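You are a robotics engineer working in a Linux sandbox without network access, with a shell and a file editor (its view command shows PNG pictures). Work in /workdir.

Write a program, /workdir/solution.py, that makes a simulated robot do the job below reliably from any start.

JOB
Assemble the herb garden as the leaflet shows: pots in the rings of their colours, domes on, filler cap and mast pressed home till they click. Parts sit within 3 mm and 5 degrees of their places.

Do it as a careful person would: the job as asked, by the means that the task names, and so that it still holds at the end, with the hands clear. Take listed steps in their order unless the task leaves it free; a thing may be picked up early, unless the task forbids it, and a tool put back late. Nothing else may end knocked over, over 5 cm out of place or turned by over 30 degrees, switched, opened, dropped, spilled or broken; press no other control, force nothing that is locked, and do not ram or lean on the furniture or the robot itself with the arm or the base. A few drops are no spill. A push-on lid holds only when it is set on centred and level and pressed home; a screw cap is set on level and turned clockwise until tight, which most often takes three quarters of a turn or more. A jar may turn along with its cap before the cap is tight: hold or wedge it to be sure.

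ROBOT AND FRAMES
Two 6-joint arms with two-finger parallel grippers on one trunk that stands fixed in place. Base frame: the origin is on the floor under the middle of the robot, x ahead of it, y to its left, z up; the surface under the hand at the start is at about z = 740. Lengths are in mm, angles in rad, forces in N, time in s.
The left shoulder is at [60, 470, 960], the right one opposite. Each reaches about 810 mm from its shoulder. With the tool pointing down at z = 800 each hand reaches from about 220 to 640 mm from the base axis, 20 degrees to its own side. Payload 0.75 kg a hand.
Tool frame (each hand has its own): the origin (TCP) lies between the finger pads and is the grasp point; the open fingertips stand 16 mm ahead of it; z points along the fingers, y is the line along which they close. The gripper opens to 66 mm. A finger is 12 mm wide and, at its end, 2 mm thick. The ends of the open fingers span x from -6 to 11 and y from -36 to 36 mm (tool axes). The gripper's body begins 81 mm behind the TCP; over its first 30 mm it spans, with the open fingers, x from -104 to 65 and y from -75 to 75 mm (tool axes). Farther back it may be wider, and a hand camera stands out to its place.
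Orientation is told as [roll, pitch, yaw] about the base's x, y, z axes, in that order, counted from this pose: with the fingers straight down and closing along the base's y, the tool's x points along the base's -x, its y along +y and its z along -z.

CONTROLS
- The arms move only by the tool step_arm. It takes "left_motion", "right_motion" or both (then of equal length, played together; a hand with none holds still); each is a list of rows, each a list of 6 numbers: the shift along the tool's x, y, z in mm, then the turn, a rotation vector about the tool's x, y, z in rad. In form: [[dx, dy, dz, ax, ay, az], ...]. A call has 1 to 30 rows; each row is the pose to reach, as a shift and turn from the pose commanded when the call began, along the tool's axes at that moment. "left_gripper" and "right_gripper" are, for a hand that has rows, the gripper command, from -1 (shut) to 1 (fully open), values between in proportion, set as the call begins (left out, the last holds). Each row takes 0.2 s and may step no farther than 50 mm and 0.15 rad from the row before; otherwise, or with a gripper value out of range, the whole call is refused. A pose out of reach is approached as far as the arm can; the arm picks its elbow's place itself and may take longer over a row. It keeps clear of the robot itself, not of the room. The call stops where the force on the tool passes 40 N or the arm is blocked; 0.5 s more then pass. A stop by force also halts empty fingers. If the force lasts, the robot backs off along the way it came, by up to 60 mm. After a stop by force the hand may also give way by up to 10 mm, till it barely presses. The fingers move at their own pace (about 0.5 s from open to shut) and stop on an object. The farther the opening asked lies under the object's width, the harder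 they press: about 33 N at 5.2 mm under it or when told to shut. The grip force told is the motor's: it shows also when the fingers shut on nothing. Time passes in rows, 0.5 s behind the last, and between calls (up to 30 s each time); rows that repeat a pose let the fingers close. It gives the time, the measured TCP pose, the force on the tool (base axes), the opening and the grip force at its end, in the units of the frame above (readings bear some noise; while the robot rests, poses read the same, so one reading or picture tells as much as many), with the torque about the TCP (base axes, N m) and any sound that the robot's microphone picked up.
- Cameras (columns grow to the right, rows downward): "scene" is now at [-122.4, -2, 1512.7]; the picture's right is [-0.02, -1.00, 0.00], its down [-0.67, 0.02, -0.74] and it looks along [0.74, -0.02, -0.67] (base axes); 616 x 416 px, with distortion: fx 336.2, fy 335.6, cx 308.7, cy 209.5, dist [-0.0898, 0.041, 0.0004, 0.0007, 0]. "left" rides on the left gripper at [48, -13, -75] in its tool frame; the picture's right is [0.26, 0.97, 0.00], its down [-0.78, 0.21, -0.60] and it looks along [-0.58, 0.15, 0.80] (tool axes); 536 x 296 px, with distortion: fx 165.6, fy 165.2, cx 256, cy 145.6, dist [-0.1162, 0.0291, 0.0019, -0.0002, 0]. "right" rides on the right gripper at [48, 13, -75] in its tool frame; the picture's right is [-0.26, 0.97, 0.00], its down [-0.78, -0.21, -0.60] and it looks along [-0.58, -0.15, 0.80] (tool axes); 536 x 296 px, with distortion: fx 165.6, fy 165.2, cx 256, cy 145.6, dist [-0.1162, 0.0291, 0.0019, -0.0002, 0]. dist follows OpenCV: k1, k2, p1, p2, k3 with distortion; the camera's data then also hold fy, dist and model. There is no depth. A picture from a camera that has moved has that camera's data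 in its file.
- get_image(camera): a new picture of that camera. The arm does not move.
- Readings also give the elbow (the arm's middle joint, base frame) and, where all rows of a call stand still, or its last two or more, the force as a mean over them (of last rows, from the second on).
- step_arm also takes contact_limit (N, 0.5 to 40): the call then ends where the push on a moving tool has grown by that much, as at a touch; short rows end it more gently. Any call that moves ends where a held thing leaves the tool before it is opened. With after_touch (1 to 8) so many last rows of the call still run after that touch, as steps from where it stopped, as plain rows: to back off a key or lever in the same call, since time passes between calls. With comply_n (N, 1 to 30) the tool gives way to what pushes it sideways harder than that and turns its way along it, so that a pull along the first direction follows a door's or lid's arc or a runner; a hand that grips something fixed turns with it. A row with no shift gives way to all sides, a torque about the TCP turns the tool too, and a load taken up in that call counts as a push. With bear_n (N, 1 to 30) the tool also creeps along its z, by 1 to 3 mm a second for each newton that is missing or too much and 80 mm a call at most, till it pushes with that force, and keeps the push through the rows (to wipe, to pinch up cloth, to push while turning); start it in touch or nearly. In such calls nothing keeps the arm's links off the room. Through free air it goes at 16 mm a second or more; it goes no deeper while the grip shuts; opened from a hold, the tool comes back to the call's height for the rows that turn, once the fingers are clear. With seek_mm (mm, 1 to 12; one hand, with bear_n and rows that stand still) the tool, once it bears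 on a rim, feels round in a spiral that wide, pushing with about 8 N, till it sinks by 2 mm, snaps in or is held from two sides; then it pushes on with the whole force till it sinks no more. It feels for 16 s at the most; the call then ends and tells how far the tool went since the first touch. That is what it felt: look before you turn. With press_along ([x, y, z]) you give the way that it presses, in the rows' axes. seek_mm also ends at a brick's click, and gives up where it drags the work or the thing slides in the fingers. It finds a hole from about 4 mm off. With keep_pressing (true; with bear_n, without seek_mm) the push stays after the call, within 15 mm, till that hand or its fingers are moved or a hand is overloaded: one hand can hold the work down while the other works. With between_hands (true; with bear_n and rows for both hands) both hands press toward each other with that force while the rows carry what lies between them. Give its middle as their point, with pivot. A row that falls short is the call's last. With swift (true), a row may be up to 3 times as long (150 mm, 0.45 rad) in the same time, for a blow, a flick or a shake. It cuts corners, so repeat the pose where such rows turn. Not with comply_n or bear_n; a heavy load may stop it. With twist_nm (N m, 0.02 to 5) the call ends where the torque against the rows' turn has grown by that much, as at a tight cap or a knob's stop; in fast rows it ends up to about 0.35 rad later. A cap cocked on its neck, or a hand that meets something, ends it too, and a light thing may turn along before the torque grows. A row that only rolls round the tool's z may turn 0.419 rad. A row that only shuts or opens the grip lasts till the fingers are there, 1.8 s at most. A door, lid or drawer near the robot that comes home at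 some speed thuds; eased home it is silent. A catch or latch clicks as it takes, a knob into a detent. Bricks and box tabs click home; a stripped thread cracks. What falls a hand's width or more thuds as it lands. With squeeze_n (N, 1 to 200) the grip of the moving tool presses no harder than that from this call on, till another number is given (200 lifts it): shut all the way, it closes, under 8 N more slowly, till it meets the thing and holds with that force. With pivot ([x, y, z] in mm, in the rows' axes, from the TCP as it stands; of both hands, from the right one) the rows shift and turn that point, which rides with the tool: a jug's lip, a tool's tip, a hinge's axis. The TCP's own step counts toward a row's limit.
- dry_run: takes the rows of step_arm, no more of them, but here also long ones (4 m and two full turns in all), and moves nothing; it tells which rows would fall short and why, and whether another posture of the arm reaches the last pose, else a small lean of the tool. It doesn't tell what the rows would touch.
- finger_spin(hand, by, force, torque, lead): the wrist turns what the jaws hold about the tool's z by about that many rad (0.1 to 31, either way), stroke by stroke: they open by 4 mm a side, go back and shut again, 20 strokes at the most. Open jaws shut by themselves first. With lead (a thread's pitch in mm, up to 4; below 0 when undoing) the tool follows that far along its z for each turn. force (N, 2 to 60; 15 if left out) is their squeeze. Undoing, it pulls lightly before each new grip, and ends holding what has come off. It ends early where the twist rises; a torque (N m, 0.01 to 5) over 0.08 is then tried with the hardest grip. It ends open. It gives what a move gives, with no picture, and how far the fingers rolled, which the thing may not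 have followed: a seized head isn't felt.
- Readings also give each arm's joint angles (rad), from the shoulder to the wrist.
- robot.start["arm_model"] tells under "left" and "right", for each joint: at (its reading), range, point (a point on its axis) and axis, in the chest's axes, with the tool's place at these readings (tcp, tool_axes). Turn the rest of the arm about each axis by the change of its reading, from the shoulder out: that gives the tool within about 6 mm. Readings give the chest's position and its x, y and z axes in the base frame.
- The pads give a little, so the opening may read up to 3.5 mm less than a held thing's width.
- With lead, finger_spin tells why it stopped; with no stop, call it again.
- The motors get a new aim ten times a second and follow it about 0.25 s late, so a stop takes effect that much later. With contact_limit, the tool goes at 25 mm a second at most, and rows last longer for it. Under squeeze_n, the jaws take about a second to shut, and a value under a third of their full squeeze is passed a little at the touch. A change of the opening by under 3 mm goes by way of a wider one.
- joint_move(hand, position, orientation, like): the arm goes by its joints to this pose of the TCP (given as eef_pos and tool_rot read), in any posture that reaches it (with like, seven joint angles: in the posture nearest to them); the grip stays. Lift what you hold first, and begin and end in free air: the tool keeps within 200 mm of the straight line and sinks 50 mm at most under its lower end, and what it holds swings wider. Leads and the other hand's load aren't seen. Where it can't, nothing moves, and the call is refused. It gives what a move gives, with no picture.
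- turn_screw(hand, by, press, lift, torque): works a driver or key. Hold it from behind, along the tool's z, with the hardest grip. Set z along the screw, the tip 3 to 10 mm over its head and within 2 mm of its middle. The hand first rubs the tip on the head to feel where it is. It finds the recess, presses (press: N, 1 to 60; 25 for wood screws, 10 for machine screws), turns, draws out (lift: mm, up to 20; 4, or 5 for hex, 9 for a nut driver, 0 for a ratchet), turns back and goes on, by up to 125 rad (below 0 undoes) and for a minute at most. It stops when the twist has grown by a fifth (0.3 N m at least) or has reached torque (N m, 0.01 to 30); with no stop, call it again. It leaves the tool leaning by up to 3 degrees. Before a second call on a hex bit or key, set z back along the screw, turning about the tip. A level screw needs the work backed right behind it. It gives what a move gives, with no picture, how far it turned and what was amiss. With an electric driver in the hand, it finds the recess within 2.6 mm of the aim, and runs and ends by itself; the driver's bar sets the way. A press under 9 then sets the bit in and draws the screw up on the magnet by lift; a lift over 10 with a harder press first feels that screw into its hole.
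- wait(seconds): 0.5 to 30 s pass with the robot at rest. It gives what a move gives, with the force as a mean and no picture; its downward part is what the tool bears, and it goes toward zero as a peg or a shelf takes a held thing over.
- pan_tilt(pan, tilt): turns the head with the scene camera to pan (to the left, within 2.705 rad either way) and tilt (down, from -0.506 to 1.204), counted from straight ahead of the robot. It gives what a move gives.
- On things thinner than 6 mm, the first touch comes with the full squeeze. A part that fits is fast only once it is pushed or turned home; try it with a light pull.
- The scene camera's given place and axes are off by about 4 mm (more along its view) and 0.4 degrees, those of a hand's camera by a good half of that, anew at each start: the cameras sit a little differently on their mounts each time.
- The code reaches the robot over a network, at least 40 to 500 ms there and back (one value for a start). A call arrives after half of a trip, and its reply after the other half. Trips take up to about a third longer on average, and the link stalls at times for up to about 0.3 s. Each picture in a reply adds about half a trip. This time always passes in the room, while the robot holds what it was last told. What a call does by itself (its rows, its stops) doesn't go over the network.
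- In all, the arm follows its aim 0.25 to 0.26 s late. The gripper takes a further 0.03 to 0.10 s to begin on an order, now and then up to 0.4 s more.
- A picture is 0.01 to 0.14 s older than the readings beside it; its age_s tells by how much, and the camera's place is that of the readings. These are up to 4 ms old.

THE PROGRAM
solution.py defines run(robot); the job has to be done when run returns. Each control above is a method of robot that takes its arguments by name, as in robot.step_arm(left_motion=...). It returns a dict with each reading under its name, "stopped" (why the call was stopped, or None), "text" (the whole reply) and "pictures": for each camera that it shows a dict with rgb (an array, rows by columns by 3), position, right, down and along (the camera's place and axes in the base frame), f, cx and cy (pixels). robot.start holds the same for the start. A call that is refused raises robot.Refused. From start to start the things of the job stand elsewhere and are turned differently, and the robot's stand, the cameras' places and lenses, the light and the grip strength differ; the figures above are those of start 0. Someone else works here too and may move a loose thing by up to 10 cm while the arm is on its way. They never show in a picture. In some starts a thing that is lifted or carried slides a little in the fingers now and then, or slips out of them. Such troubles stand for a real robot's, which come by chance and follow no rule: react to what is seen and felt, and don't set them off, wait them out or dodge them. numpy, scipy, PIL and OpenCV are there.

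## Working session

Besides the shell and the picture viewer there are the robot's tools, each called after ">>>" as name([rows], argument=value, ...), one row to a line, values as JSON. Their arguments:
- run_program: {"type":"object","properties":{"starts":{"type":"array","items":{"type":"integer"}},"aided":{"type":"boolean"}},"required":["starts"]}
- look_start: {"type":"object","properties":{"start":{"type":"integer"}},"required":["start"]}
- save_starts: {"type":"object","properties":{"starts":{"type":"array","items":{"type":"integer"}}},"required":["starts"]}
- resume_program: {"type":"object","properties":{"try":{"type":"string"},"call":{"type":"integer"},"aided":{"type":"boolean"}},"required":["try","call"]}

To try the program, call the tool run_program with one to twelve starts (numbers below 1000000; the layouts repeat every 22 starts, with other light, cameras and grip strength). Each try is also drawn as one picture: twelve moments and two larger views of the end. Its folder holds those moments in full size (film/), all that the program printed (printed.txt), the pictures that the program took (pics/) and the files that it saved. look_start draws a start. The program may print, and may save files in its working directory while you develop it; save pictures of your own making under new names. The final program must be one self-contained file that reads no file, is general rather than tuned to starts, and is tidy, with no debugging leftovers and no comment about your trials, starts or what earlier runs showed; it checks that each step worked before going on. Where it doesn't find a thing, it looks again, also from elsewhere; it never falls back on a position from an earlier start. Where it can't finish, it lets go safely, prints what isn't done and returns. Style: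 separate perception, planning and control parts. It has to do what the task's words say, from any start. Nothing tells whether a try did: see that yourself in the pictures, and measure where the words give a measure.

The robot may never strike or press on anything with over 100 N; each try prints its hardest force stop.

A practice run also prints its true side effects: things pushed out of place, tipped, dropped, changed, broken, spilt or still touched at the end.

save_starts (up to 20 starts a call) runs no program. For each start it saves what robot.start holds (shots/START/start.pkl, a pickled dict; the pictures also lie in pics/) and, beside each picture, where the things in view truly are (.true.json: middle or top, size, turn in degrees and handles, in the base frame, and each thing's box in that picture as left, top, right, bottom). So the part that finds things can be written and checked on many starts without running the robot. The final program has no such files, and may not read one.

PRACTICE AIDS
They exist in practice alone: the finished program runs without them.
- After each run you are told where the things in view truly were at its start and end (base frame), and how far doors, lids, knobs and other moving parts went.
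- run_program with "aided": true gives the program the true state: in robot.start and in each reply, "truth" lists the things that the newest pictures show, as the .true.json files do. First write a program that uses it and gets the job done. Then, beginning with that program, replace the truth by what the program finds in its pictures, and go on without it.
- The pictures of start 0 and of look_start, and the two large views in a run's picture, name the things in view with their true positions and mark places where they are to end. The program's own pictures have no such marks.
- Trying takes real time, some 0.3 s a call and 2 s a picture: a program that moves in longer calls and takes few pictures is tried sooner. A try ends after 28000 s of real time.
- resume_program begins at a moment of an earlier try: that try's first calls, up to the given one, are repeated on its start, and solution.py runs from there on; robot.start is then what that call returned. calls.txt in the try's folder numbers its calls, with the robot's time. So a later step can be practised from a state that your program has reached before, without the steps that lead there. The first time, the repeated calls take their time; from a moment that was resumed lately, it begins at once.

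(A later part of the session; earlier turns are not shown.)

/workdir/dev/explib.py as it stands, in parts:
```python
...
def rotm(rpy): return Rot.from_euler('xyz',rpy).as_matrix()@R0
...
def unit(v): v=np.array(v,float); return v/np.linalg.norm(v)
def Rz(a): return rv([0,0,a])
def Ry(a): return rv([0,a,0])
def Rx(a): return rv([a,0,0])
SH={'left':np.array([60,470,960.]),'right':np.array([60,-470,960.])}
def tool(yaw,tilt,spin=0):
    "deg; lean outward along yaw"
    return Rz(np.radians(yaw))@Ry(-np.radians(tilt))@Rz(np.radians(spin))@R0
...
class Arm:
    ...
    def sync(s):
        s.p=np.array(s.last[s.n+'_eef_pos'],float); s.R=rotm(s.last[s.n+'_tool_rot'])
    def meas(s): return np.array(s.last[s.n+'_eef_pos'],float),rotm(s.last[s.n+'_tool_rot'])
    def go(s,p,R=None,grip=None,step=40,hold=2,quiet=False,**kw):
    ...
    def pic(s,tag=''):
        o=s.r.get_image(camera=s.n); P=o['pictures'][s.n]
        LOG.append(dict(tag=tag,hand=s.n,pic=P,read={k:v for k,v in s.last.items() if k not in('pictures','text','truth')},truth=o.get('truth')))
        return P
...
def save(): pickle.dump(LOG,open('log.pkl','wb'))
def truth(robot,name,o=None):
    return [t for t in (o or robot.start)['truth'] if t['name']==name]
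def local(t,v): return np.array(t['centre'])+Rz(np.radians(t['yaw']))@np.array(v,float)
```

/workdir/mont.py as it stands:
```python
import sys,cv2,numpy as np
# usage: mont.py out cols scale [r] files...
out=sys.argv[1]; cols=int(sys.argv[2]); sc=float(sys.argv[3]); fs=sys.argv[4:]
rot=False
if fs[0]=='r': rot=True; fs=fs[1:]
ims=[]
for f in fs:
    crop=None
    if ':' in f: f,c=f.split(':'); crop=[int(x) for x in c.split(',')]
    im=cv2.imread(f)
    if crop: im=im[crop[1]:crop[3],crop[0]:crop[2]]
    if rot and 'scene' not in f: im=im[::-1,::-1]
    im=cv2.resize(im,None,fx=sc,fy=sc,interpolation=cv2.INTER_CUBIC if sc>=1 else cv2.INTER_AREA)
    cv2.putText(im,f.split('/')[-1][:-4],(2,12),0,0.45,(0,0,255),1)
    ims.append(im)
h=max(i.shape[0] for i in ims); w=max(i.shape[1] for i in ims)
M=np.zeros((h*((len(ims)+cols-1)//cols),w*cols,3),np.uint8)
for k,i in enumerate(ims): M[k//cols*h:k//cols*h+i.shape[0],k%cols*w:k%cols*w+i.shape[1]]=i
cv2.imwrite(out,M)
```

>>> run_program(starts=[0], aided=true)

```text
start 0: the program ran to its end; ended at 118 s after 88 calls; force stops 0; side effects: none; picture: runs/007_start0/film.png
truly, at the start (base frame, mm): herb trough middle [563.0, -26.0, 776.0], turned -98.0 degrees; float gauge middle [408.0, -164.0, 781.0], turned -105.0 degrees; pot deck middle [441.0, 296.0, 755.0], turned -93.0 degrees; basil pot middle [372.0, -375.0, 777.0], turned -56.0 degrees; seedling dome middle [463.0, -443.0, 761.0], turned -100.0 degrees; thyme pot middle [526.0, -246.0, 777.0], turned -81.0 degrees; seedling dome middle [644.0, -340.0, 761.0], turned -78.0 degrees; sage pot middle [384.0, -263.0, 777.0], turned -54.0 degrees; seedling dome middle [626.0, -438.0, 761.0], turned -52.0 degrees; grow lamp middle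 [619.0, 284.0, 755.0], turned -72.0 degrees; filler cap middle [466.0, -332.0, 748.0], turned -66.0 degrees; lamp mast middle [626.0, -256.0, 863.0], turned -82.0 degrees; mast holder middle [626.0, -256.0, 760.0], turned -82.0 degrees
truly, at the end (base frame, mm): herb trough middle [563.0, -26.0, 776.0], turned -98.0 degrees; float gauge middle [408.0, -164.0, 781.0], turned -105.0 degrees; pot deck middle [441.0, 296.0, 755.0], turned -93.0 degrees; basil pot middle [372.0, -375.0, 777.0], turned -56.0 degrees; seedling dome middle [463.0, -443.0, 761.0], turned -100.0 degrees; thyme pot middle [526.0, -246.0, 777.0], turned -81.0 degrees; seedling dome middle [644.0, -340.0, 761.0], turned -78.0 degrees; sage pot middle [384.0, -263.0, 777.0], turned -54.0 degrees; seedling dome middle [626.0, -438.0, 761.0], turned -52.0 degrees; grow lamp middle [619.0, 284.0, 755.0], turned -72.0 degrees; filler cap middle [466.0, -332.0, 748.0], turned -66.0 degrees; lamp mast middle [625.0, -256.0, 863.0], turned -82.0 degrees
left cmd [ 400.  300. 1000.] wd 450 err [-1.1 -2.5 -6.9] [-0.    1.32  0.11] F [3.9, -1.7, 0.1] op 66.0 0.0 None 2.4 []
right cmd [ 400. -330.  900.] wd 393 err [ 2.5  0.2 -0.8] [-0.12  0.29  0.17] F [1.8, 1.8, 0.4] op 66.1 0.0 None 3.9 []
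right cmd [ 580. -275.  950.] wd 423 err [-0.4 -2.3  1.5] [ 0.01 -0.08 -0.09] F [-3.4, -1.7, 0.5] op 66.1 0.1 None 55.4 []
right cmd [ 470. -100.  930.] wd 594 err [-0.3 -2.6  2.5] [-0.26 -0.31 -0.14] F [-6.7, -6.9, -1.5] op 66.1 0.0 None 60.0 []
right cmd [480. -90. 900.] wd 583 err [ 0.8 -0.6 -2.2] [-0.55  0.21  0.09] F [2.4, 2.4, 1.6] op 66.1 0.0 None 63.6 []
right cmd [ 560. -110.  900.] wd 545 err [ -1.7   0.7 -19.6] [-1.18  1.5   0.48] F [6.0, 5.4, -0.1] op 66.1 0.0 None 66.6 []
right cmd [610. -70. 900.] wd 559 err [-1.6 -3.3  1. ] [-0.59  0.34  0.18] F [-4.9, -4.5, 0.3] op 66.1 0.1 None 68.3 []
left cmd [430.  40. 930.] wd 592 err [ 0.9 -0.1  7.6] [-0.69 -0.13  0.59] F [-5.9, 7.2, -1.7] op 66.0 0.1 None 75.3 []
left cmd [480. 120. 900.] wd 564 err [ -3.9  -1.6 -14. ] [ 0.77  1.66 -0.08] F [6.7, -5.7, -0.4] op 66.0 0.1 None 76.9 []
left cmd [560.  80. 900.] wd 563 err [ 0.7  1.5 -0.2] [-0.43  0.47 -0.01] F [-3.6, 3.1, -0.8] op 66.0 0.1 None 82.4 []
left cmd [ 400.  300. 1000.] wd 450 err [ 1.  -0.8 -4.5] [-0.4   0.86  0.12] F [4.6, -2.7, 0.3] op 66.0 0.1 None 86.6 []
left cmd [ 550.  300. 1200.] wd 474 err [-2.4  4.5  1.6] [-0.93  0.25  0.18] F [-3.8, 2.2, -1.5] op 66.0 0.0 None 90.0 []
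right cmd [ 550. -450. 1200.] wd 402 err [ 2.6 -1.5 -3.2] [0.22 0.41 0.1 ] F [2.6, 1.6, 1.7] op 66.1 0.0 None 105.5 []
```

```bash
cd /workdir; D=$(ls -d runs/* | tail -1); echo $D; P=$D/pics; F=($(ls $P/*_right.png $P/*_left.png | grep -v 000_ | sort)); echo ${F[@]##*/}; python3 mont.py m.png 3 1.1 r ${F[@]:0:12};  python3 mont.py c.png 3 1.1 r ${F[@]:12:6} ${F[18]} ${F[21]} ${F[23]}
```

```text
runs/007_start0
003_right.png 008_right.png 013_right.png 018_right.png 023_right.png 028_right.png 032_right.png 037_right.png 042_right.png 047_right.png 052_right.png 056_right.png 058_right.png 061_right.png 063_right.png 067_left.png 069_left.png 072_left.png 077_left.png 079_left.png 081_left.png 084_left.png 086_left.png 088_left.png 093_right.png 096_right.png 098_right.png 100_right.png 102_right.png 105_right.png
```

View /workdir/m.png

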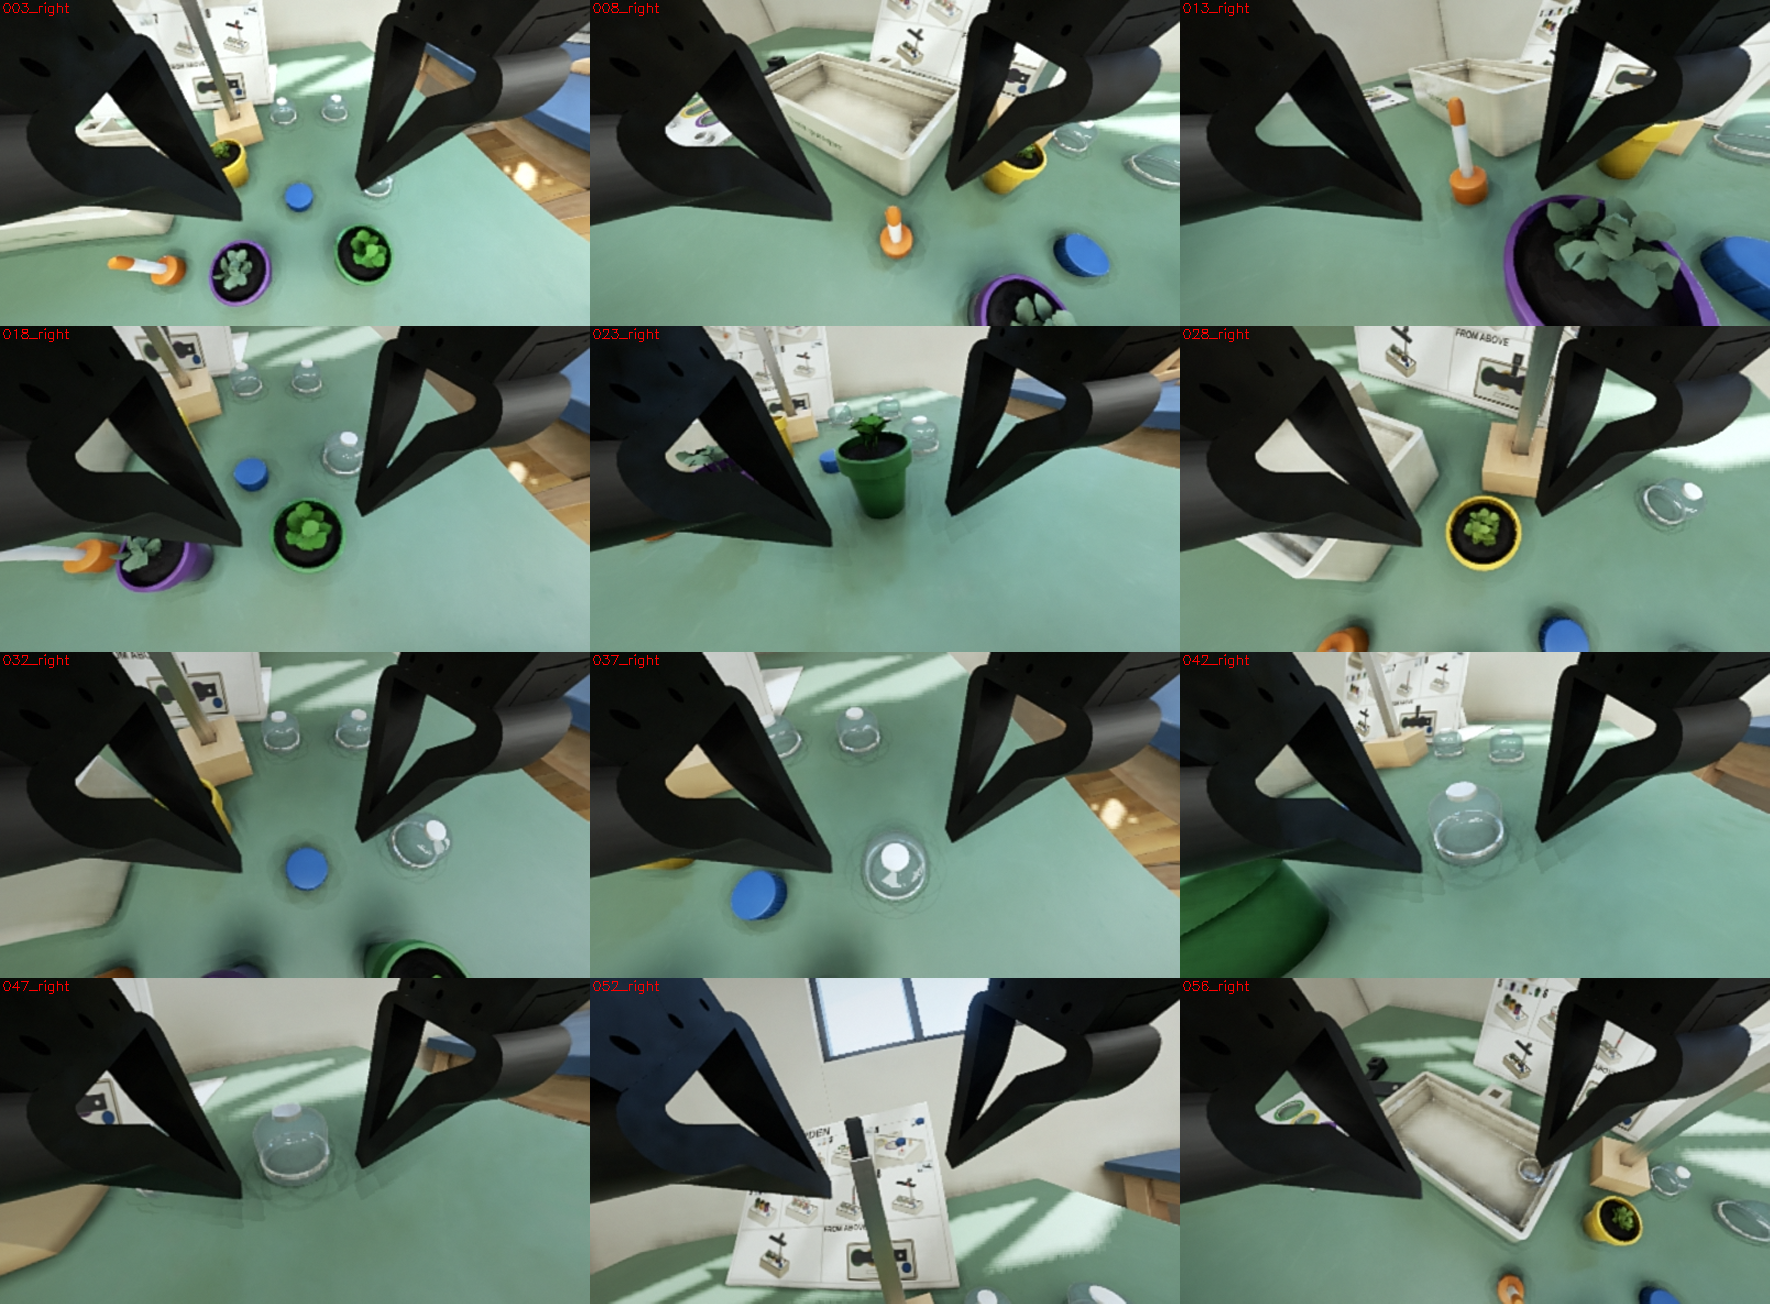

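View /workdir/c.png

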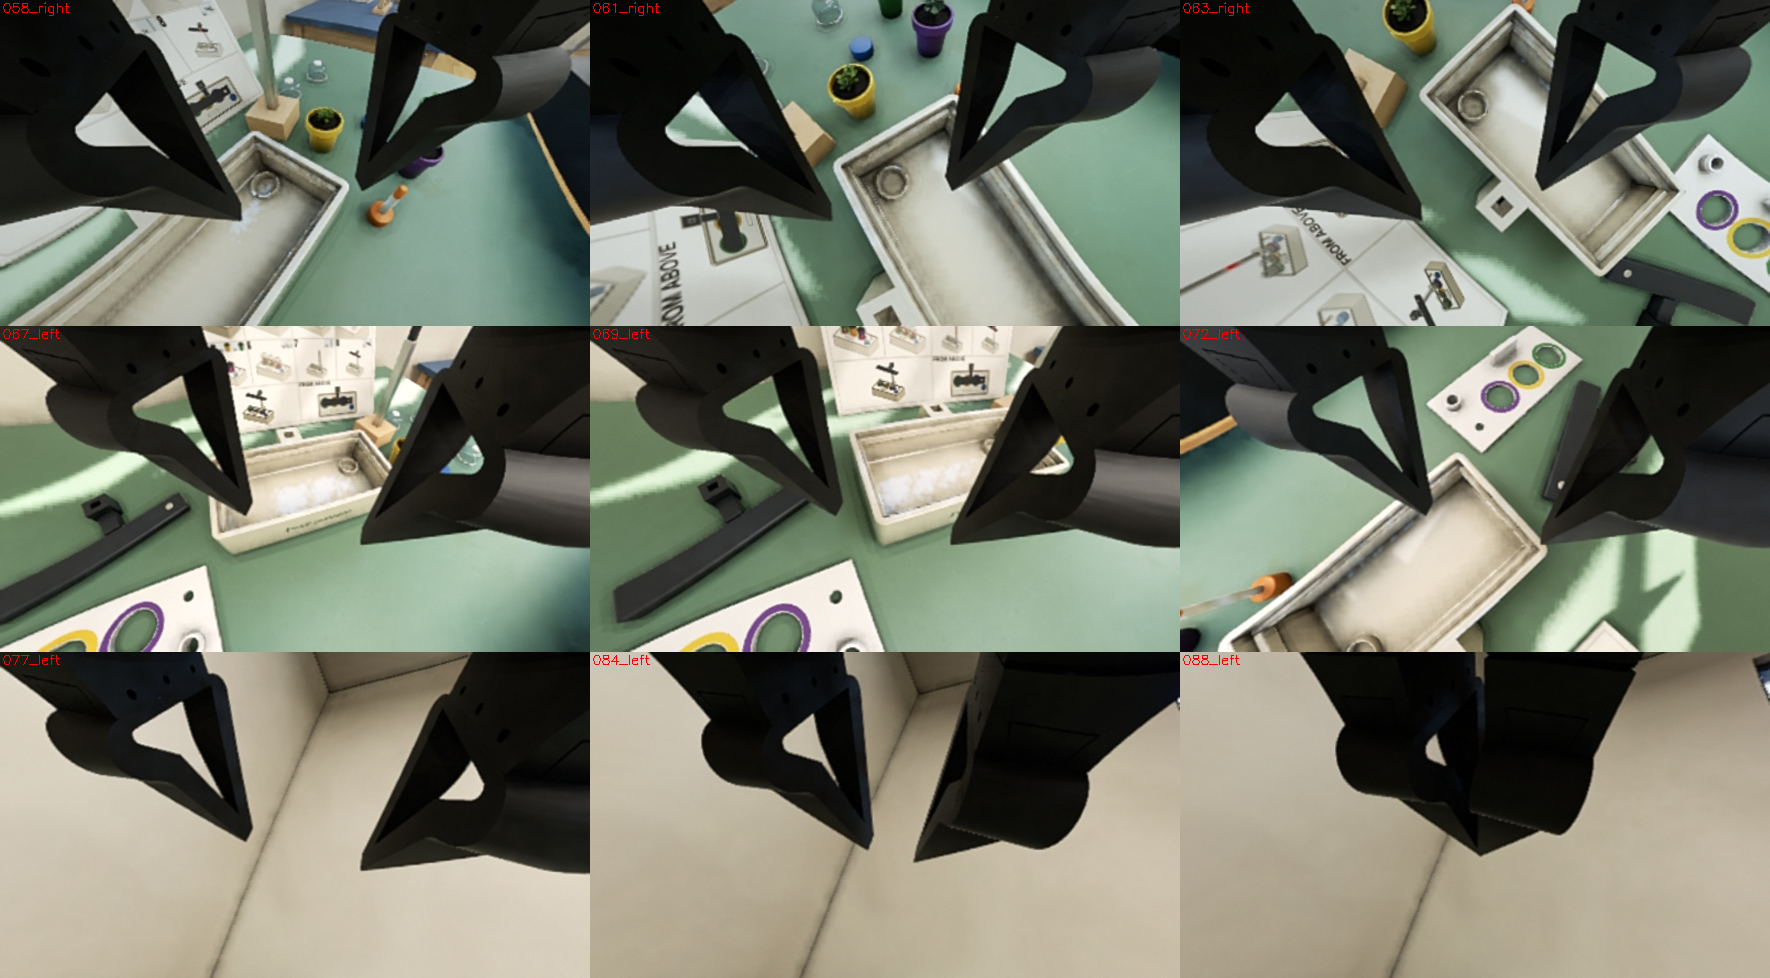

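```bash
cd /workdir/dev; cat > e3.py <<'EOF'
def run(robot):
    L=Arm(robot,'left'); R=Arm(robot,'right')
    L.go([400,300,1000],tool(0,0))
    tr=truth(robot,'herb trough')[0]
    # hysteresis
    Rm=tool(45,20); p0=np.array([430,-30,900.])
    R.go(p0+[0,0,60],Rm); R.go(p0)
    H=[]
    for ax in ([0,0,1],unit([1,1,0]),unit([-1,1,0])):
        ax=np.array(ax,float); amp=5 if ax[2] else 1.5
        seq=list(range(0,7))+list(range(5,-7,-1))+list(range(-5,1))
        for k in seq:
            o=R.go(p0+ax*k*amp,hold=1,quiet=True); mp,mR=R.meas()
            H.append((R.p,R.R,o))
            print('%5.1f'%(k*amp),mp-p0,np.degrees(Rot.from_matrix(mR@Rm.T).as_rotvec()),o['right_contact_force'],o['right_joint angles'])
        o=robot.wait(seconds=3); print('wait',np.array(o['right_eef_pos'])-p0)
    g=local(tr,[0,-84,0]); g[2]=800
    Rm=tool(tr['yaw']+180,25)
    R.go(g+[0,0,60],Rm,grip=0.5); R.pic('g'); R.go(g+[0,0,5]); R.pic('g'); R.go(R.p,grip=-1,hold=4); R.pic('g')
    R.go(R.p+[-60,15,0],step=10); R.pic('g')
    R.go(R.p+[-60,15,0],step=10); R.pic('g')
    R.go(R.p,grip=0.5,hold=3); R.go(R.p+[0,0,100])
    save()
EOF
cat explib.py e3.py > ../solution.py
```

```text
(no output)
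```

>>> run_program(starts=[1], aided=true)

```text
start 1: the program ran to its end; ended at 122 s after 93 calls; force stops 0; side effects: none; picture: runs/008_start1/film.png
truly, at the start (base frame, mm): herb trough middle [578.0, -9.0, 776.0], turned -82.0 degrees; float gauge middle [429.0, -175.0, 781.0], turned -70.0 degrees; pot deck middle [418.0, 308.0, 755.0], turned -95.0 degrees; basil pot middle [369.0, -361.0, 777.0], turned -88.0 degrees; seedling dome middle [455.0, -408.0, 761.0], turned -126.0 degrees; thyme pot middle [561.0, -229.0, 777.0], turned -110.0 degrees; seedling dome middle [692.0, -324.0, 761.0], turned -63.0 degrees; sage pot middle [477.0, -304.0, 777.0], turned -96.0 degrees; seedling dome middle [548.0, -461.0, 761.0], turned -74.0 degrees; grow lamp middle [574.0, 283.0, 755.0], turned -84.0 degrees; filler cap middle [608.0, -333.0, 748.0], turned -74.0 degrees; lamp mast middle [672.0, -215.0, 863.0], turned -88.0 degrees; mast holder middle [672.0, -215.0, 760.0], turned -88.0 degrees
truly, at the end (base frame, mm): herb trough middle [480.0, -5.0, 776.0], turned -84.0 degrees; float gauge middle [429.0, -175.0, 781.0], turned -70.0 degrees; pot deck middle [418.0, 308.0, 755.0], turned -95.0 degrees; basil pot middle [369.0, -361.0, 777.0], turned -88.0 degrees; seedling dome middle [455.0, -408.0, 761.0], turned -126.0 degrees; thyme pot middle [561.0, -229.0, 777.0], turned -110.0 degrees; sage pot middle [477.0, -304.0, 777.0], turned -96.0 degrees; seedling dome middle [548.0, -461.0, 761.0], turned -74.0 degrees; grow lamp middle [574.0, 283.0, 755.0], turned -84.0 degrees; filler cap middle [608.0, -333.0, 748.0], turned -74.0 degrees; lamp mast middle [672.0, -215.0, 863.0], turned -88.0 degrees; mast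 holder middle [672.0, -215.0, 760.0], turned -88.0 degrees
-0.3] [0.892, 0.609, 0.0, 1.25, -0.051, 0.941, 0.133]
  1.5 [-1.6  1.6 -1.5] [-0.24  0.01 -0.25] [-0.7, 0.9, 0.5] [0.89, 0.609, 0.0, 1.25, -0.051, 0.941, 0.131]
  0.0 [-0.4  0.8 -1.6] [-0.4   0.02 -0.29] [0.1, 0.9, 0.1] [0.887, 0.609, 0.0, 1.25, -0.049, 0.941, 0.126]
 -1.5 [ 0.6 -0.5 -1.7] [-0.4   0.02 -0.29] [-0.8, -0.9, 0.0] [0.883, 0.609, 0.0, 1.251, -0.047, 0.941, 0.122]
 -3.0 [ 1.6 -1.2 -1.6] [-0.4   0.01 -0.18] [0.5, 1.1, 1.8] [0.881, 0.609, 0.0, 1.251, -0.047, 0.941, 0.119]
 -4.5 [ 3.1 -2.7 -2. ] [-0.4   0.02 -0.29] [0.8, 1.8, 1.4] [0.876, 0.609, 0.0, 1.251, -0.045, 0.941, 0.115]
 -6.0 [ 4.  -3.6 -2.1] [-0.48  0.1  -0.29] [0.9, 1.8, 1.3] [0.874, 0.609, 0.0, 1.251, -0.044, 0.941, 0.112]
 -7.5 [ 6.  -5.2 -2.4] [-0.32  0.09 -0.25] [1.5, 3.3, 1.0] [0.869, 0.609, 0.0, 1.253, -0.042, 0.939, 0.106]
 -9.0 [ 6.6 -5.9 -2.5] [-0.32  0.09 -0.25] [0.7, 1.1, -0.6] [0.867, 0.609, 0.0, 1.253, -0.042, 0.939, 0.105]
 -7.5 [ 6.6 -6.  -2.7] [-0.4   0.17 -0.25] [1.4, 2.6, 2.1] [0.867, 0.609, 0.0, 1.253, -0.04, 0.939, 0.105]
 -6.0 [ 5.5 -5.3 -2.9] [-0.4   0.17 -0.25] [0.8, 0.1, 0.6] [0.869, 0.609, 0.0, 1.255, -0.04, 0.939, 0.105]
 -4.5 [ 4.4 -4.4 -3.2] [-0.4   0.17 -0.25] [0.0, -0.5, -0.3] [0.873, 0.609, 0.0, 1.255, -0.042, 0.939, 0.108]
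 -3.0 [ 3.4 -3.5 -3. ] [-0.44  0.13 -0.16] [0.6, -0.4, 0.4] [0.874, 0.609, 0.0, 1.255, -0.042, 0.937, 0.112]
 -1.5 [ 2.3 -2.4 -3. ] [-0.44  0.13 -0.16] [-0.5, 0.2, 0.5] [0.878, 0.609, 0.0, 1.255, -0.044, 0.937, 0.115]
  0.0 [ 0.8 -1.1 -3. ] [-0.44  0.13 -0.16] [0.3, -1.0, 0.2] [0.881, 0.609, 0.0, 1.255, -0.045, 0.937, 0.119]
wait [ 0.6 -0.9 -3. ]
right cmd [494.82 -20.69 860.  ] wd 583 err [0.18 0.19 2.  ] [-0.08 -0.01  0.09] F [-6.6, -5.3, -0.6] op 50.0 0.2 None 107.8 []
right cmd [494.82 -20.69 805.  ] wd 578 err [1.78 1.39 6.7 ] [ 0.15 -0.35  0.21] F [0.8, 0.9, 1.1] op 50.0 0.1 None 109.7 []
right cmd [494.82 -20.69 805.  ] wd 578 err [2.28 1.39 6.3 ] [ 0.28 -0.48  0.36] F [0.1, -1.7, 6.5] op 12.7 32.9 None 112.0 []
right cmd [434.82  -5.69 805.  ] wd 543 err [ 31.98 -16.71   6.1 ] [ 0.37 -2.15 -2.53] F [21.0, 1.1, 5.6] op 12.8 32.9 None 114.9 []
right cmd [374.82   9.31 805.  ] wd 514 err [ 30.78 -14.41   5.4 ] [ 0.2  -1.34 -3.23] F [15.8, -1.8, 6.7] op 12.7 32.6 None 117.8 []
right cmd [374.82   9.31 805.  ] wd 514 err [11.88 -4.61  2.4 ] [-0.01 -0.89 -1.12] F [6.8, 1.3, 3.0] op 50.7 2.5 None 120.0 []
right cmd [374.82   9.31 905.  ] wd 528 err [  0.08  -4.41 -20.  ] [-1.78  1.03 -0.15] F [-0.4, 0.3, -2.4] op 49.7 0.1 None 121.7 []
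```

```bash
cd /workdir; D=$(ls -d runs/* | tail -1); echo $D; sed -n 4,82p $D/printed.txt | cut -c1-140 | sed 's/  */ /g; s/, /,/g'
```

```text
runs/008_start1
 0.0 [1.8 0.1 6.9] [ 0.2 -0.36 -0.12] [0.5,0.5,2.0] [0.881,0.597,0.0,1.244,-0.045,0.948,0.117]
 5.0 [ 1.5 -0.5 6.4] [-0.04 -0.19 -0.14] [-1.3,-1.0,-0.1] [0.881,0.599,0.0,1.244,-0.045,0.951,0.117]
 10.0 [ 0.1 -2.3 5.6] [-0.48 0.25 -0.2 ] [-3.0,-3.0,-0.8] [0.881,0.599,0.0,1.244,-0.045,0.963,0.117]
 15.0 [ 0.1 -2.3 8.1] [-0.76 0.38 -0.18] [-2.2,-2.9,-1.4] [0.881,0.599,0.0,1.234,-0.045,0.976,0.117]
 20.0 [ 0. -2.4 10.8] [-0.88 0.5 -0.29] [-2.2,-2.9,-2.1] [0.881,0.599,0.0,1.225,-0.045,0.991,0.117]
 25.0 [-0.4 -2.7 12. ] [-1.21 0.83 -0.29] [-1.5,-2.0,-2.0] [0.881,0.599,0.0,1.22,-0.045,1.002,0.117]
 30.0 [-0.6 -3.5 14. ] [-1.48 0.95 -0.33] [-1.4,-0.5,-1.3] [0.881,0.597,0.0,1.211,-0.045,1.016,0.117]
 25.0 [-0.1 -2.4 14.9] [-1.12 0.75 -0.29] [1.0,0.9,-0.7] [0.883,0.597,0.0,1.211,-0.045,1.012,0.117]
 20.0 [ 1.5 -0.6 15.3] [-0.6 0.22 -0.29] [2.0,2.4,0.8] [0.883,0.597,0.0,1.213,-0.045,0.997,0.117]
 15.0 [ 1.2 -0.6 12.7] [-0.4 0.17 -0.14] [1.5,3.3,1.3] [0.883,0.597,0.0,1.222,-0.045,0.984,0.117]
 10.0 [ 1.5 0.1 10.9] [-0.2 -0.03 -0.14] [1.4,1.9,1.3] [0.883,0.597,0.0,1.23,-0.045,0.97,0.117]
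 5.0 [1.5 0.5 9.4] [ 0.05 -0.27 -0.14] [1.7,1.6,1.8] [0.883,0.597,0.0,1.236,-0.045,0.96,0.117]
 0.0 [1.5 0.4 6. ] [ 0.2 -0.36 -0.12] [0.5,0.4,1.9] [0.883,0.597,0.0,1.248,-0.045,0.942,0.117]
 -5.0 [1.3 0. 1. ] [ 0.2 -0.36 -0.12] [1.9,0.3,1.3] [0.883,0.602,0.0,1.258,-0.045,0.929,0.12]
-10.0 [ 1.8 0.8 -3.3] [ 0.29 -0.44 -0.12] [0.9,0.1,2.4] [0.883,0.609,0.0,1.26,-0.045,0.918,0.12]
-15.0 [ 1.9 1. -8.4] [ 0.29 -0.44 -0.12] [0.9,0.1,1.1] [0.883,0.614,0.0,1.267,-0.045,0.904,0.12]
-20.0 [ 1.8 0.9 -13.8] [ 0.2 -0.36 -0.18] [0.3,1.1,1.6] [0.883,0.621,0.0,1.274,-0.047,0.894,0.12]
-25.0 [ 1.9 0.8 -19.3] [ 0.12 -0.28 -0.18] [0.0,-0.1,1.0] [0.883,0.63,0.0,1.279,-0.047,0.881,0.124]
-30.0 [ 1.7 0.9 -23.4] [ 0.29 -0.44 -0.12] [0.4,0.4,1.6] [0.883,0.634,0.0,1.288,-0.047,0.866,0.124]
-25.0 [ 0.9 0. -24.1] [ 0.04 -0.2 -0.12] [-0.6,-0.7,0.2] [0.883,0.634,0.0,1.288,-0.047,0.871,0.124]
-20.0 [ -0.4 -1.9 -25. ] [-0.56 0.26 -0.16] [-2.9,-1.7,0.2] [0.883,0.634,0.0,1.288,-0.047,0.885,0.124]
-15.0 [ -0.9 -2.6 -24.2] [-0.92 0.54 -0.18] [-2.6,-2.9,-1.4] [0.883,0.634,0.0,1.283,-0.047,0.897,0.124]
-10.0 [ -1.3 -2.8 -22.2] [-1.12 0.74 -0.23] [-2.1,-2.4,-2.0] [0.883,0.634,0.0,1.276,-0.047,0.909,0.124]
 -5.0 [ -1.4 -3. -20.3] [-1.4 0.87 -0.21] [-1.1,-1.1,-1.4] [0.883,0.634,0.0,1.267,-0.047,0.923,0.124]
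 0.0 [ -1.3 -2.9 -18.1] [-1.53 0.99 -0.21] [-1.3,-0.6,-1.4] [0.883,0.634,0.0,1.26,-0.047,0.934,0.124]
wait [ -0.9 -2.2 -16.3]
 0.0 [ -0.8 -2. -15.8] [-1.4 0.87 -0.21] [0.4,-0.3,-2.0] [0.883,0.63,0.0,1.257,-0.047,0.935,0.124]
 1.5 [ -0.2 -1.1 -13.2] [-1.28 0.75 -0.33] [-1.9,-1.9,-1.5] [0.883,0.63,0.0,1.25,-0.047,0.941,0.124]
 3.0 [ 1.1 0.3 -10.1] [-0.96 0.58 -0.29] [-2.0,-2.7,-1.2] [0.883,0.63,0.0,1.239,-0.047,0.944,0.124]
 4.5 [ 2.1 1.7 -7.2] [-0.8 0.34 -0.31] [-2.1,-2.6,-1.0] [0.883,0.63,0.0,1.23,-0.047,0.949,0.124]
 6.0 [ 3.2 3. -4.2] [-0.56 0.18 -0.29] [-2.7,-3.9,-1.7] [0.883,0.63,0.0,1.222,-0.047,0.953,0.124]
 7.5 [ 4.3 4.3 -1.8] [-0.4 0.02 -0.29] [-3.9,-4.5,-0.2] [0.883,0.63,0.0,1.213,-0.047,0.956,0.122]
 9.0 [5.9 5.8 2. ] [-0.04 -0.19 -0.25] [-3.9,-4.6,-0.8] [0.883,0.63,0.0,1.201,-0.047,0.963,0.122]
 7.5 [6. 5.8 2. ] [-0.04 -0.19 -0.25] [-1.3,-1.5,0.4] [0.883,0.632,0.0,1.201,-0.047,0.963,0.122]
 6.0 [ 4.8 4.6 -0.6] [-0.28 -0.03 -0.27] [2.1,2.8,0.7] [0.883,0.632,0.0,1.21,-0.047,0.96,0.122]
 4.5 [ 3.8 3. -4. ] [-0.6 0.22 -0.29] [2.5,2.2,0.8] [0.883,0.632,0.0,1.218,-0.047,0.955,0.122]
 3.0 [ 2.8 1.8 -6.9] [-0.76 0.38 -0.29] [2.9,2.8,-0.1] [0.883,0.632,0.0,1.229,-0.047,0.951,0.122]
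 1.5 [ 1.4 0.4 -9.7] [-0.96 0.58 -0.18] [2.9,4.5,-0.8] [0.883,0.63,0.0,1.237,-0.047,0.948,0.122]
 0.0 [ 0.4 -0.7 -11.9] [-1.13 0.74 -0.17] [3.5,4.4,0.0] [0.883,0.63,0.0,1.244,-0.047,0.944,0.122]
 -1.5 [ -1.1 -2. -14.9] [-1.4 0.87 -0.21] [4.2,4.3,-0.9] [0.883,0.63,0.0,1.255,-0.047,0.939,0.122]
 -3.0 [ -1.7 -3.3 -17. ] [-1.53 0.99 -0.21] [4.6,4.9,-0.1] [0.883,0.63,0.0,1.264,-0.047,0.935,0.122]
 -4.5 [ -3.1 -4.7 -18.1] [-1.61 1.07 -0.21] [4.3,4.7,-0.7] [0.883,0.625,0.0,1.274,-0.047,0.93,0.122]
 -6.0 [ -3.9 -5.6 -18. ] [-1.61 1.07 -0.21] [3.9,5.9,-1.0] [0.883,0.621,0.0,1.281,-0.047,0.929,0.122]
 -7.5 [ -5.1 -6.7 -17.3] [-1.61 1.07 -0.21] [3.1,4.7,-0.7] [0.883,0.614,0.0,1.292,-0.047,0.923,0.122]
 -9.0 [ -6.2 -8.1 -17.6] [-1.61 1.07 -0.21] [4.3,5.0,-0.4] [0.885,0.609,0.0,1.302,-0.047,0.92,0.124]
 -7.5 [ -6.3 -8.1 -17.3] [-1.61 1.07 -0.21] [1.3,1.4,-2.3] [0.885,0.607,0.0,1.302,-0.047,0.918,0.124]
 -6.0 [ -5.9 -7.5 -16.5] [-1.41 1.03 -0.23] [-1.5,-0.7,-2.4] [0.885,0.607,0.0,1.3,-0.047,0.92,0.124]
 -4.5 [ -4. -5.2 -11.6] [-1.13 0.74 -0.17] [-1.6,-2.6,-2.0] [0.885,0.607,0.0,1.286,-0.047,0.925,0.124]
 -3.0 [-3.3 -4. -8.7] [-0.88 0.5 -0.18] [-2.2,-3.8,-1.0] [0.885,0.607,0.0,1.278,-0.047,0.929,0.124]
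 -1.5 [-1.6 -2.4 -5.2] [-0.52 0.29 -0.14] [-2.5,-3.3,-1.6] [0.885,0.607,0.0,1.267,-0.047,0.934,0.124]
 0.0 [-0.6 -0.8 -2.6] [-0.44 0.13 -0.27] [-2.9,-4.1,-0.9] [0.885,0.607,0.0,1.258,-0.047,0.937,0.124]
wait [-0.1 -0.6 -1.9]
 0.0 [ 0. -0.6 -1.8] [-0.24 0.01 -0.25] [-1.6,-2.3,0.4] [0.885,0.607,0.0,1.255,-0.047,0.937,0.122]
 1.5 [-0.4 -0.1 -1.7] [-0.24 0.01 -0.14] [-2.9,-3.4,-0.7] [0.885,0.607,0.0,1.255,-0.047,0.937,0.122]
 3.0 [-1.1 0.7 -1.7] [-0.24 0.01 -0.14] [-3.2,-3.2,-0.6] [0.887,0.607,0.0,1.253,-0.047,0.937,0.126]
 4.5 [-2.1 1.8 -1.6] [-0.28 0.05 -0.25] [-0.6,-2.1,-0.2] [0.89,0.607,0.0,1.253,-0.049,0.939,0.129]
 6.0 [-3.4 2.6 -1.5] [-0.28 0.05 -0.25] [-1.9,-3.5,-0.3] [0.894,0.607,0.0,1.253,-0.051,0.939,0.133]
 7.5 [-4.7 4. -1.3] [-0.32 0.09 -0.25] [-2.7,-3.4,-0.8] [0.897,0.607,0.0,1.251,-0.052,0.941,0.138]
 9.0 [-5. 4.5 -1.2] [-0.24 0.01 -0.25] [-1.9,-2.9,0.4] [0.897,0.609,0.0,1.251,-0.052,0.941,0.14]
 7.5 [-5.2 4.4 -1.3] [-0.24 0.01 -0.25] [-0.9,-1.5,0.5] [0.899,0.609,0.0,1.251,-0.052,0.941,0.14]
 6.0 [-5. 4.4 -1.3] [-0.24 0.01 -0.25] [-0.7,-1.2,-0.6] [0.899,0.609,0.0,1.25,-0.052,0.941,0.14]
 4.5 [-3.7 3.2 -1.5] [-0.24 0.01 -0.25] [-1.0,-1.3,1.0] [0.895,0.609,0.0,1.25,-0.052,0.941,0.138]
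 3.0 [-2.2 2.2 -1.3] [-0.31 -0.07 -0.29] [-0.4,-0.6,-0.3] [0.892,0.609,0.0,1.25,-0.051,0.941,0.133]
 1.5 [-1.6 1.6 -1.5] [-0.24 0.01 -0.25] [-0.7,0.9,0.5] [0.89,0.609,0.0,1.25,-0.051,0.941,0.131]
 0.0 [-0.4 0.8 -1.6] [-0.4 0.02 -0.29] [0.1,0.9,0.1] [0.887,0.609,0.0,1.25,-0.049,0.941,0.126]
 -1.5 [ 0.6 -0.5 -1.7] [-0.4 0.02 -0.29] [-0.8,-0.9,0.0] [0.883,0.609,0.0,1.251,-0.047,0.941,0.122]
 -3.0 [ 1.6 -1.2 -1.6] [-0.4 0.01 -0.18] [0.5,1.1,1.8] [0.881,0.609,0.0,1.251,-0.047,0.941,0.119]
 -4.5 [ 3.1 -2.7 -2. ] [-0.4 0.02 -0.29] [0.8,1.8,1.4] [0.876,0.609,0.0,1.251,-0.045,0.941,0.115]
 -6.0 [ 4. -3.6 -2.1] [-0.48 0.1 -0.29] [0.9,1.8,1.3] [0.874,0.609,0.0,1.251,-0.044,0.941,0.112]
 -7.5 [ 6. -5.2 -2.4] [-0.32 0.09 -0.25] [1.5,3.3,1.0] [0.869,0.609,0.0,1.253,-0.042,0.939,0.106]
 -9.0 [ 6.6 -5.9 -2.5] [-0.32 0.09 -0.25] [0.7,1.1,-0.6] [0.867,0.609,0.0,1.253,-0.042,0.939,0.105]
 -7.5 [ 6.6 -6. -2.7] [-0.4 0.17 -0.25] [1.4,2.6,2.1] [0.867,0.609,0.0,1.253,-0.04,0.939,0.105]
 -6.0 [ 5.5 -5.3 -2.9] [-0.4 0.17 -0.25] [0.8,0.1,0.6] [0.869,0.609,0.0,1.255,-0.04,0.939,0.105]
 -4.5 [ 4.4 -4.4 -3.2] [-0.4 0.17 -0.25] [0.0,-0.5,-0.3] [0.873,0.609,0.0,1.255,-0.042,0.939,0.108]
 -3.0 [ 3.4 -3.5 -3. ] [-0.44 0.13 -0.16] [0.6,-0.4,0.4] [0.874,0.609,0.0,1.255,-0.042,0.937,0.112]
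 -1.5 [ 2.3 -2.4 -3. ] [-0.44 0.13 -0.16] [-0.5,0.2,0.5] [0.878,0.609,0.0,1.255,-0.044,0.937,0.115]
 0.0 [ 0.8 -1.1 -3. ] [-0.44 0.13 -0.16] [0.3,-1.0,0.2] [0.881,0.609,0.0,1.255,-0.045,0.937,0.119]
wait [ 0.6 -0.9 -3. ]
right cmd [494.82 -20.69 860. ] wd 583 err [0.18 0.19 2. ] [-0.08 -0.01 0.09] F [-6.6,-5.3,-0.6] op 50.0 0.2 None 107.8 []
```

```bash
cd /workdir/dev; cat > kinfit.py <<'EOF'
from explib import *
from scipy.optimize import least_squares
import re,glob
def fk(q,side,P=(300,60,300,200)):
    a,b,c,d=P
    s=1 if side=='right' else -1
    R=Rz(s*q[0])@Ry(q[1]); p=SH[side]+R@np.array([b,0,a])
    R=R@Ry(q[2]-np.pi/2); p=p+R@np.array([c,0,0])
    R=R@Rx(s*q[3])@Ry(q[4])@Rx(s*q[5]); p=p+R@np.array([d,0,0])
    return p,R@np.array([[0,0,1],[0,1,0],[-1,0,0.]])
D=[]
for f in glob.glob('../runs/00[578]*/log.pkl'):
    for e in pickle.load(open(f,'rb')):
        h=e['hand']; r=e['read']; q=np.delete(r[h+'_joint angles'],2)
        D.append((h,q,np.array(r[h+'_eef_pos']),rotm(r[h+'_tool_rot']),e['pic']))
def res(x):
    return np.concatenate([fk(q,h,x)[0]-p for h,q,p,R,_ in D])
o=least_squares(res,[300,60,300,200]); print(o.x,np.abs(o.fun).max(),o.fun.std())
print(np.array([np.degrees(Rot.from_matrix(fk(q,h,o.x)[1]@R.T).magnitude()) for h,q,p,R,_ in D]).max())
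np.set_printoptions(precision=4)
for side in ('left','right'):
    A=np.array([np.r_[R.T@(P['position']-p),R.T@P['right'],R.T@P['down'],R.T@P['along']] for h,q,p,R,P in D if h==side]); print(A.mean(0),A.std(0))
P=o.x
def ik(p,R,side,q0):
    return least_squares(lambda q:np.r_[fk(q,side,P)[0]-p,200*Rot.from_matrix(fk(q,side,P)[1]@R.T).as_rotvec()],q0).x
L=[l for l in open('../runs/008_start1/printed.txt').read().split('\n')[3:81] if not l.startswith('wait')]
Rm=tool(45,20); p0=np.array([430,-30,900.]); np.set_printoptions(precision=1)
for i,l in enumerate(L):
    ax=[np.array([0,0,1.]),unit([1,1,0]),unit([-1,1,0])][i//25]
    q=np.delete(eval(l[l.rindex('['):]),2); k=float(l[:5])
    if i%2==0: print(k,1000*(ik(p0+k*ax,Rm,'right',q)-q),end=' | ')
print()
for f in ['005_start0','007_start0']:
  for l in open(f'../runs/{f}/printed.txt'):
    pass
EOF
python3 kinfit.py
```

```text
[300.11  59.89 299.78 199.69] 0.8850623239491711 0.3161098176176249
0.25334909487126633
[ 47.5126 -12.0447 -74.7896   0.2558   0.9667  -0.0003  -0.7752   0.205   -0.5976  -0.5776   0.1531   0.8018] [0.3355 0.3559 0.6072 0.0004 0.0001 0.0005 0.0009 0.0005 0.0011 0.0012 0.0004 0.0008]
[ 47.6901  12.1039 -75.5547  -0.256    0.9667   0.0002  -0.7754  -0.2052  -0.5971  -0.5772  -0.153    0.8021] [0.618  0.3073 0.3195 0.0004 0.0001 0.0007 0.0004 0.0004 0.0005 0.0005 0.0006 0.0004]
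0.0 [  2.2   6.2  12.9   3.5 -13.6  -0.4] | 10.0 [ 2.2 -6.1 -3.7  4.3 -1.7 -1.7] | 20.0 [  2.2 -15.4  -2.8   5.   -2.3  -3.1] | 30.0 [  2.2 -21.8  -8.4   5.7   0.7  -4.4] | 20.0 [  0.2 -13.4   9.2   5.   -8.3  -3.1] | 10.0 [ 0.2 -4.1 10.3  4.3 -8.7 -1.7] | 0.0 [ 0.2  6.2  8.9  3.5 -7.6 -0.4] | -10.0 [  0.2   5.3  12.2   2.6 -10.   -2. ] | -20.0 [  0.2   5.3  12.1   3.7 -11.8  -0.6] | -30.0 [ 0.2  5.  10.7  2.8 -9.1 -3.1] | -20.0 [ 0.2 -7.7 -1.9  3.7 -2.8 -4.6] | -10.0 [  0.2 -19.7  -3.8   4.6  -1.   -6. ] | 0.0 [  0.2 -30.8  -3.1   5.5   0.4  -7.4] | 1.5 [ -0.1 -21.4  -2.6   5.7  -2.5  -7.9] | 4.5 [ -0.7 -10.6  -1.8   6.2  -2.2  -9. ] | 7.5 [-1.2  0.5 -4.4  6.7 -0.7 -8.1] | 7.5 [-1.2 -1.5  7.6  6.7 -7.7 -8.1] | 4.5 [ -0.7 -12.6  10.2   6.2  -8.2  -7. ] | 1.5 [ -0.1 -21.4  10.4   5.7  -9.5  -5.9] | -1.5 [  0.5 -32.1  11.3   5.2  -8.7  -4.8] | -4.5 [  1.1 -37.7  10.9   4.7  -7.7  -3.7] | -7.5 [  1.7 -37.2  11.3   4.2  -8.5  -2.6] | -7.5 [ -0.3 -30.2   1.3   4.2  -3.5  -4.6] | -4.5 [ -0.9 -19.7  -1.1   4.7  -2.7  -5.7] | -1.5 [-1.5 -9.1 -0.7  5.2 -3.7 -6.8] | 0.0 [-1.8 -3.8  1.9  5.5 -2.6 -5.4] | 3.0 [ 2.1 -2.7  2.   3.  -1.6 -2.4] | 6.0 [ 1.  -1.6 -0.   4.6 -2.4 -2.5] | 9.0 [ 3.8 -2.4 -0.2  3.1 -3.2 -2.5] | 6.0 [-4.  -3.6  3.   5.6 -4.4 -9.5] | 3.0 [-2.9 -4.7  5.   7.  -5.6 -9.4] | 0.0 [-3.8 -5.8  6.9  7.5 -6.6 -9.4] | -3.0 [-3.7 -6.8  7.7  7.9 -7.6 -9.3] | -6.0 [-2.6 -7.8  9.4  7.4 -8.6 -9.3] | -9.0 [-1.5 -8.7  9.   7.9 -7.5 -9.4] | -6.0 [ 2.4 -7.8  5.4  3.4 -6.6 -2.3] | -3.0 [ 3.3 -6.8  3.7  2.9 -3.6 -2.3] | 0.0 [ 2.2 -5.8  1.9  3.5 -2.6 -2.4] | 
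```

```bash
cd /workdir
P=runs/007_start0/pics; python3 mont.py m.png 3 3.6 r $P/023_right.png:215,105,345,225 $P/042_right.png:205,90,335,210 $P/013_right.png:205,100,335,220 $P/061_right.png:215,85,345,205 $P/063_right.png:180,70,310,190 runs/005_start0/pics/036_left.png:190,80,320,200
```

```text
(no output)
```

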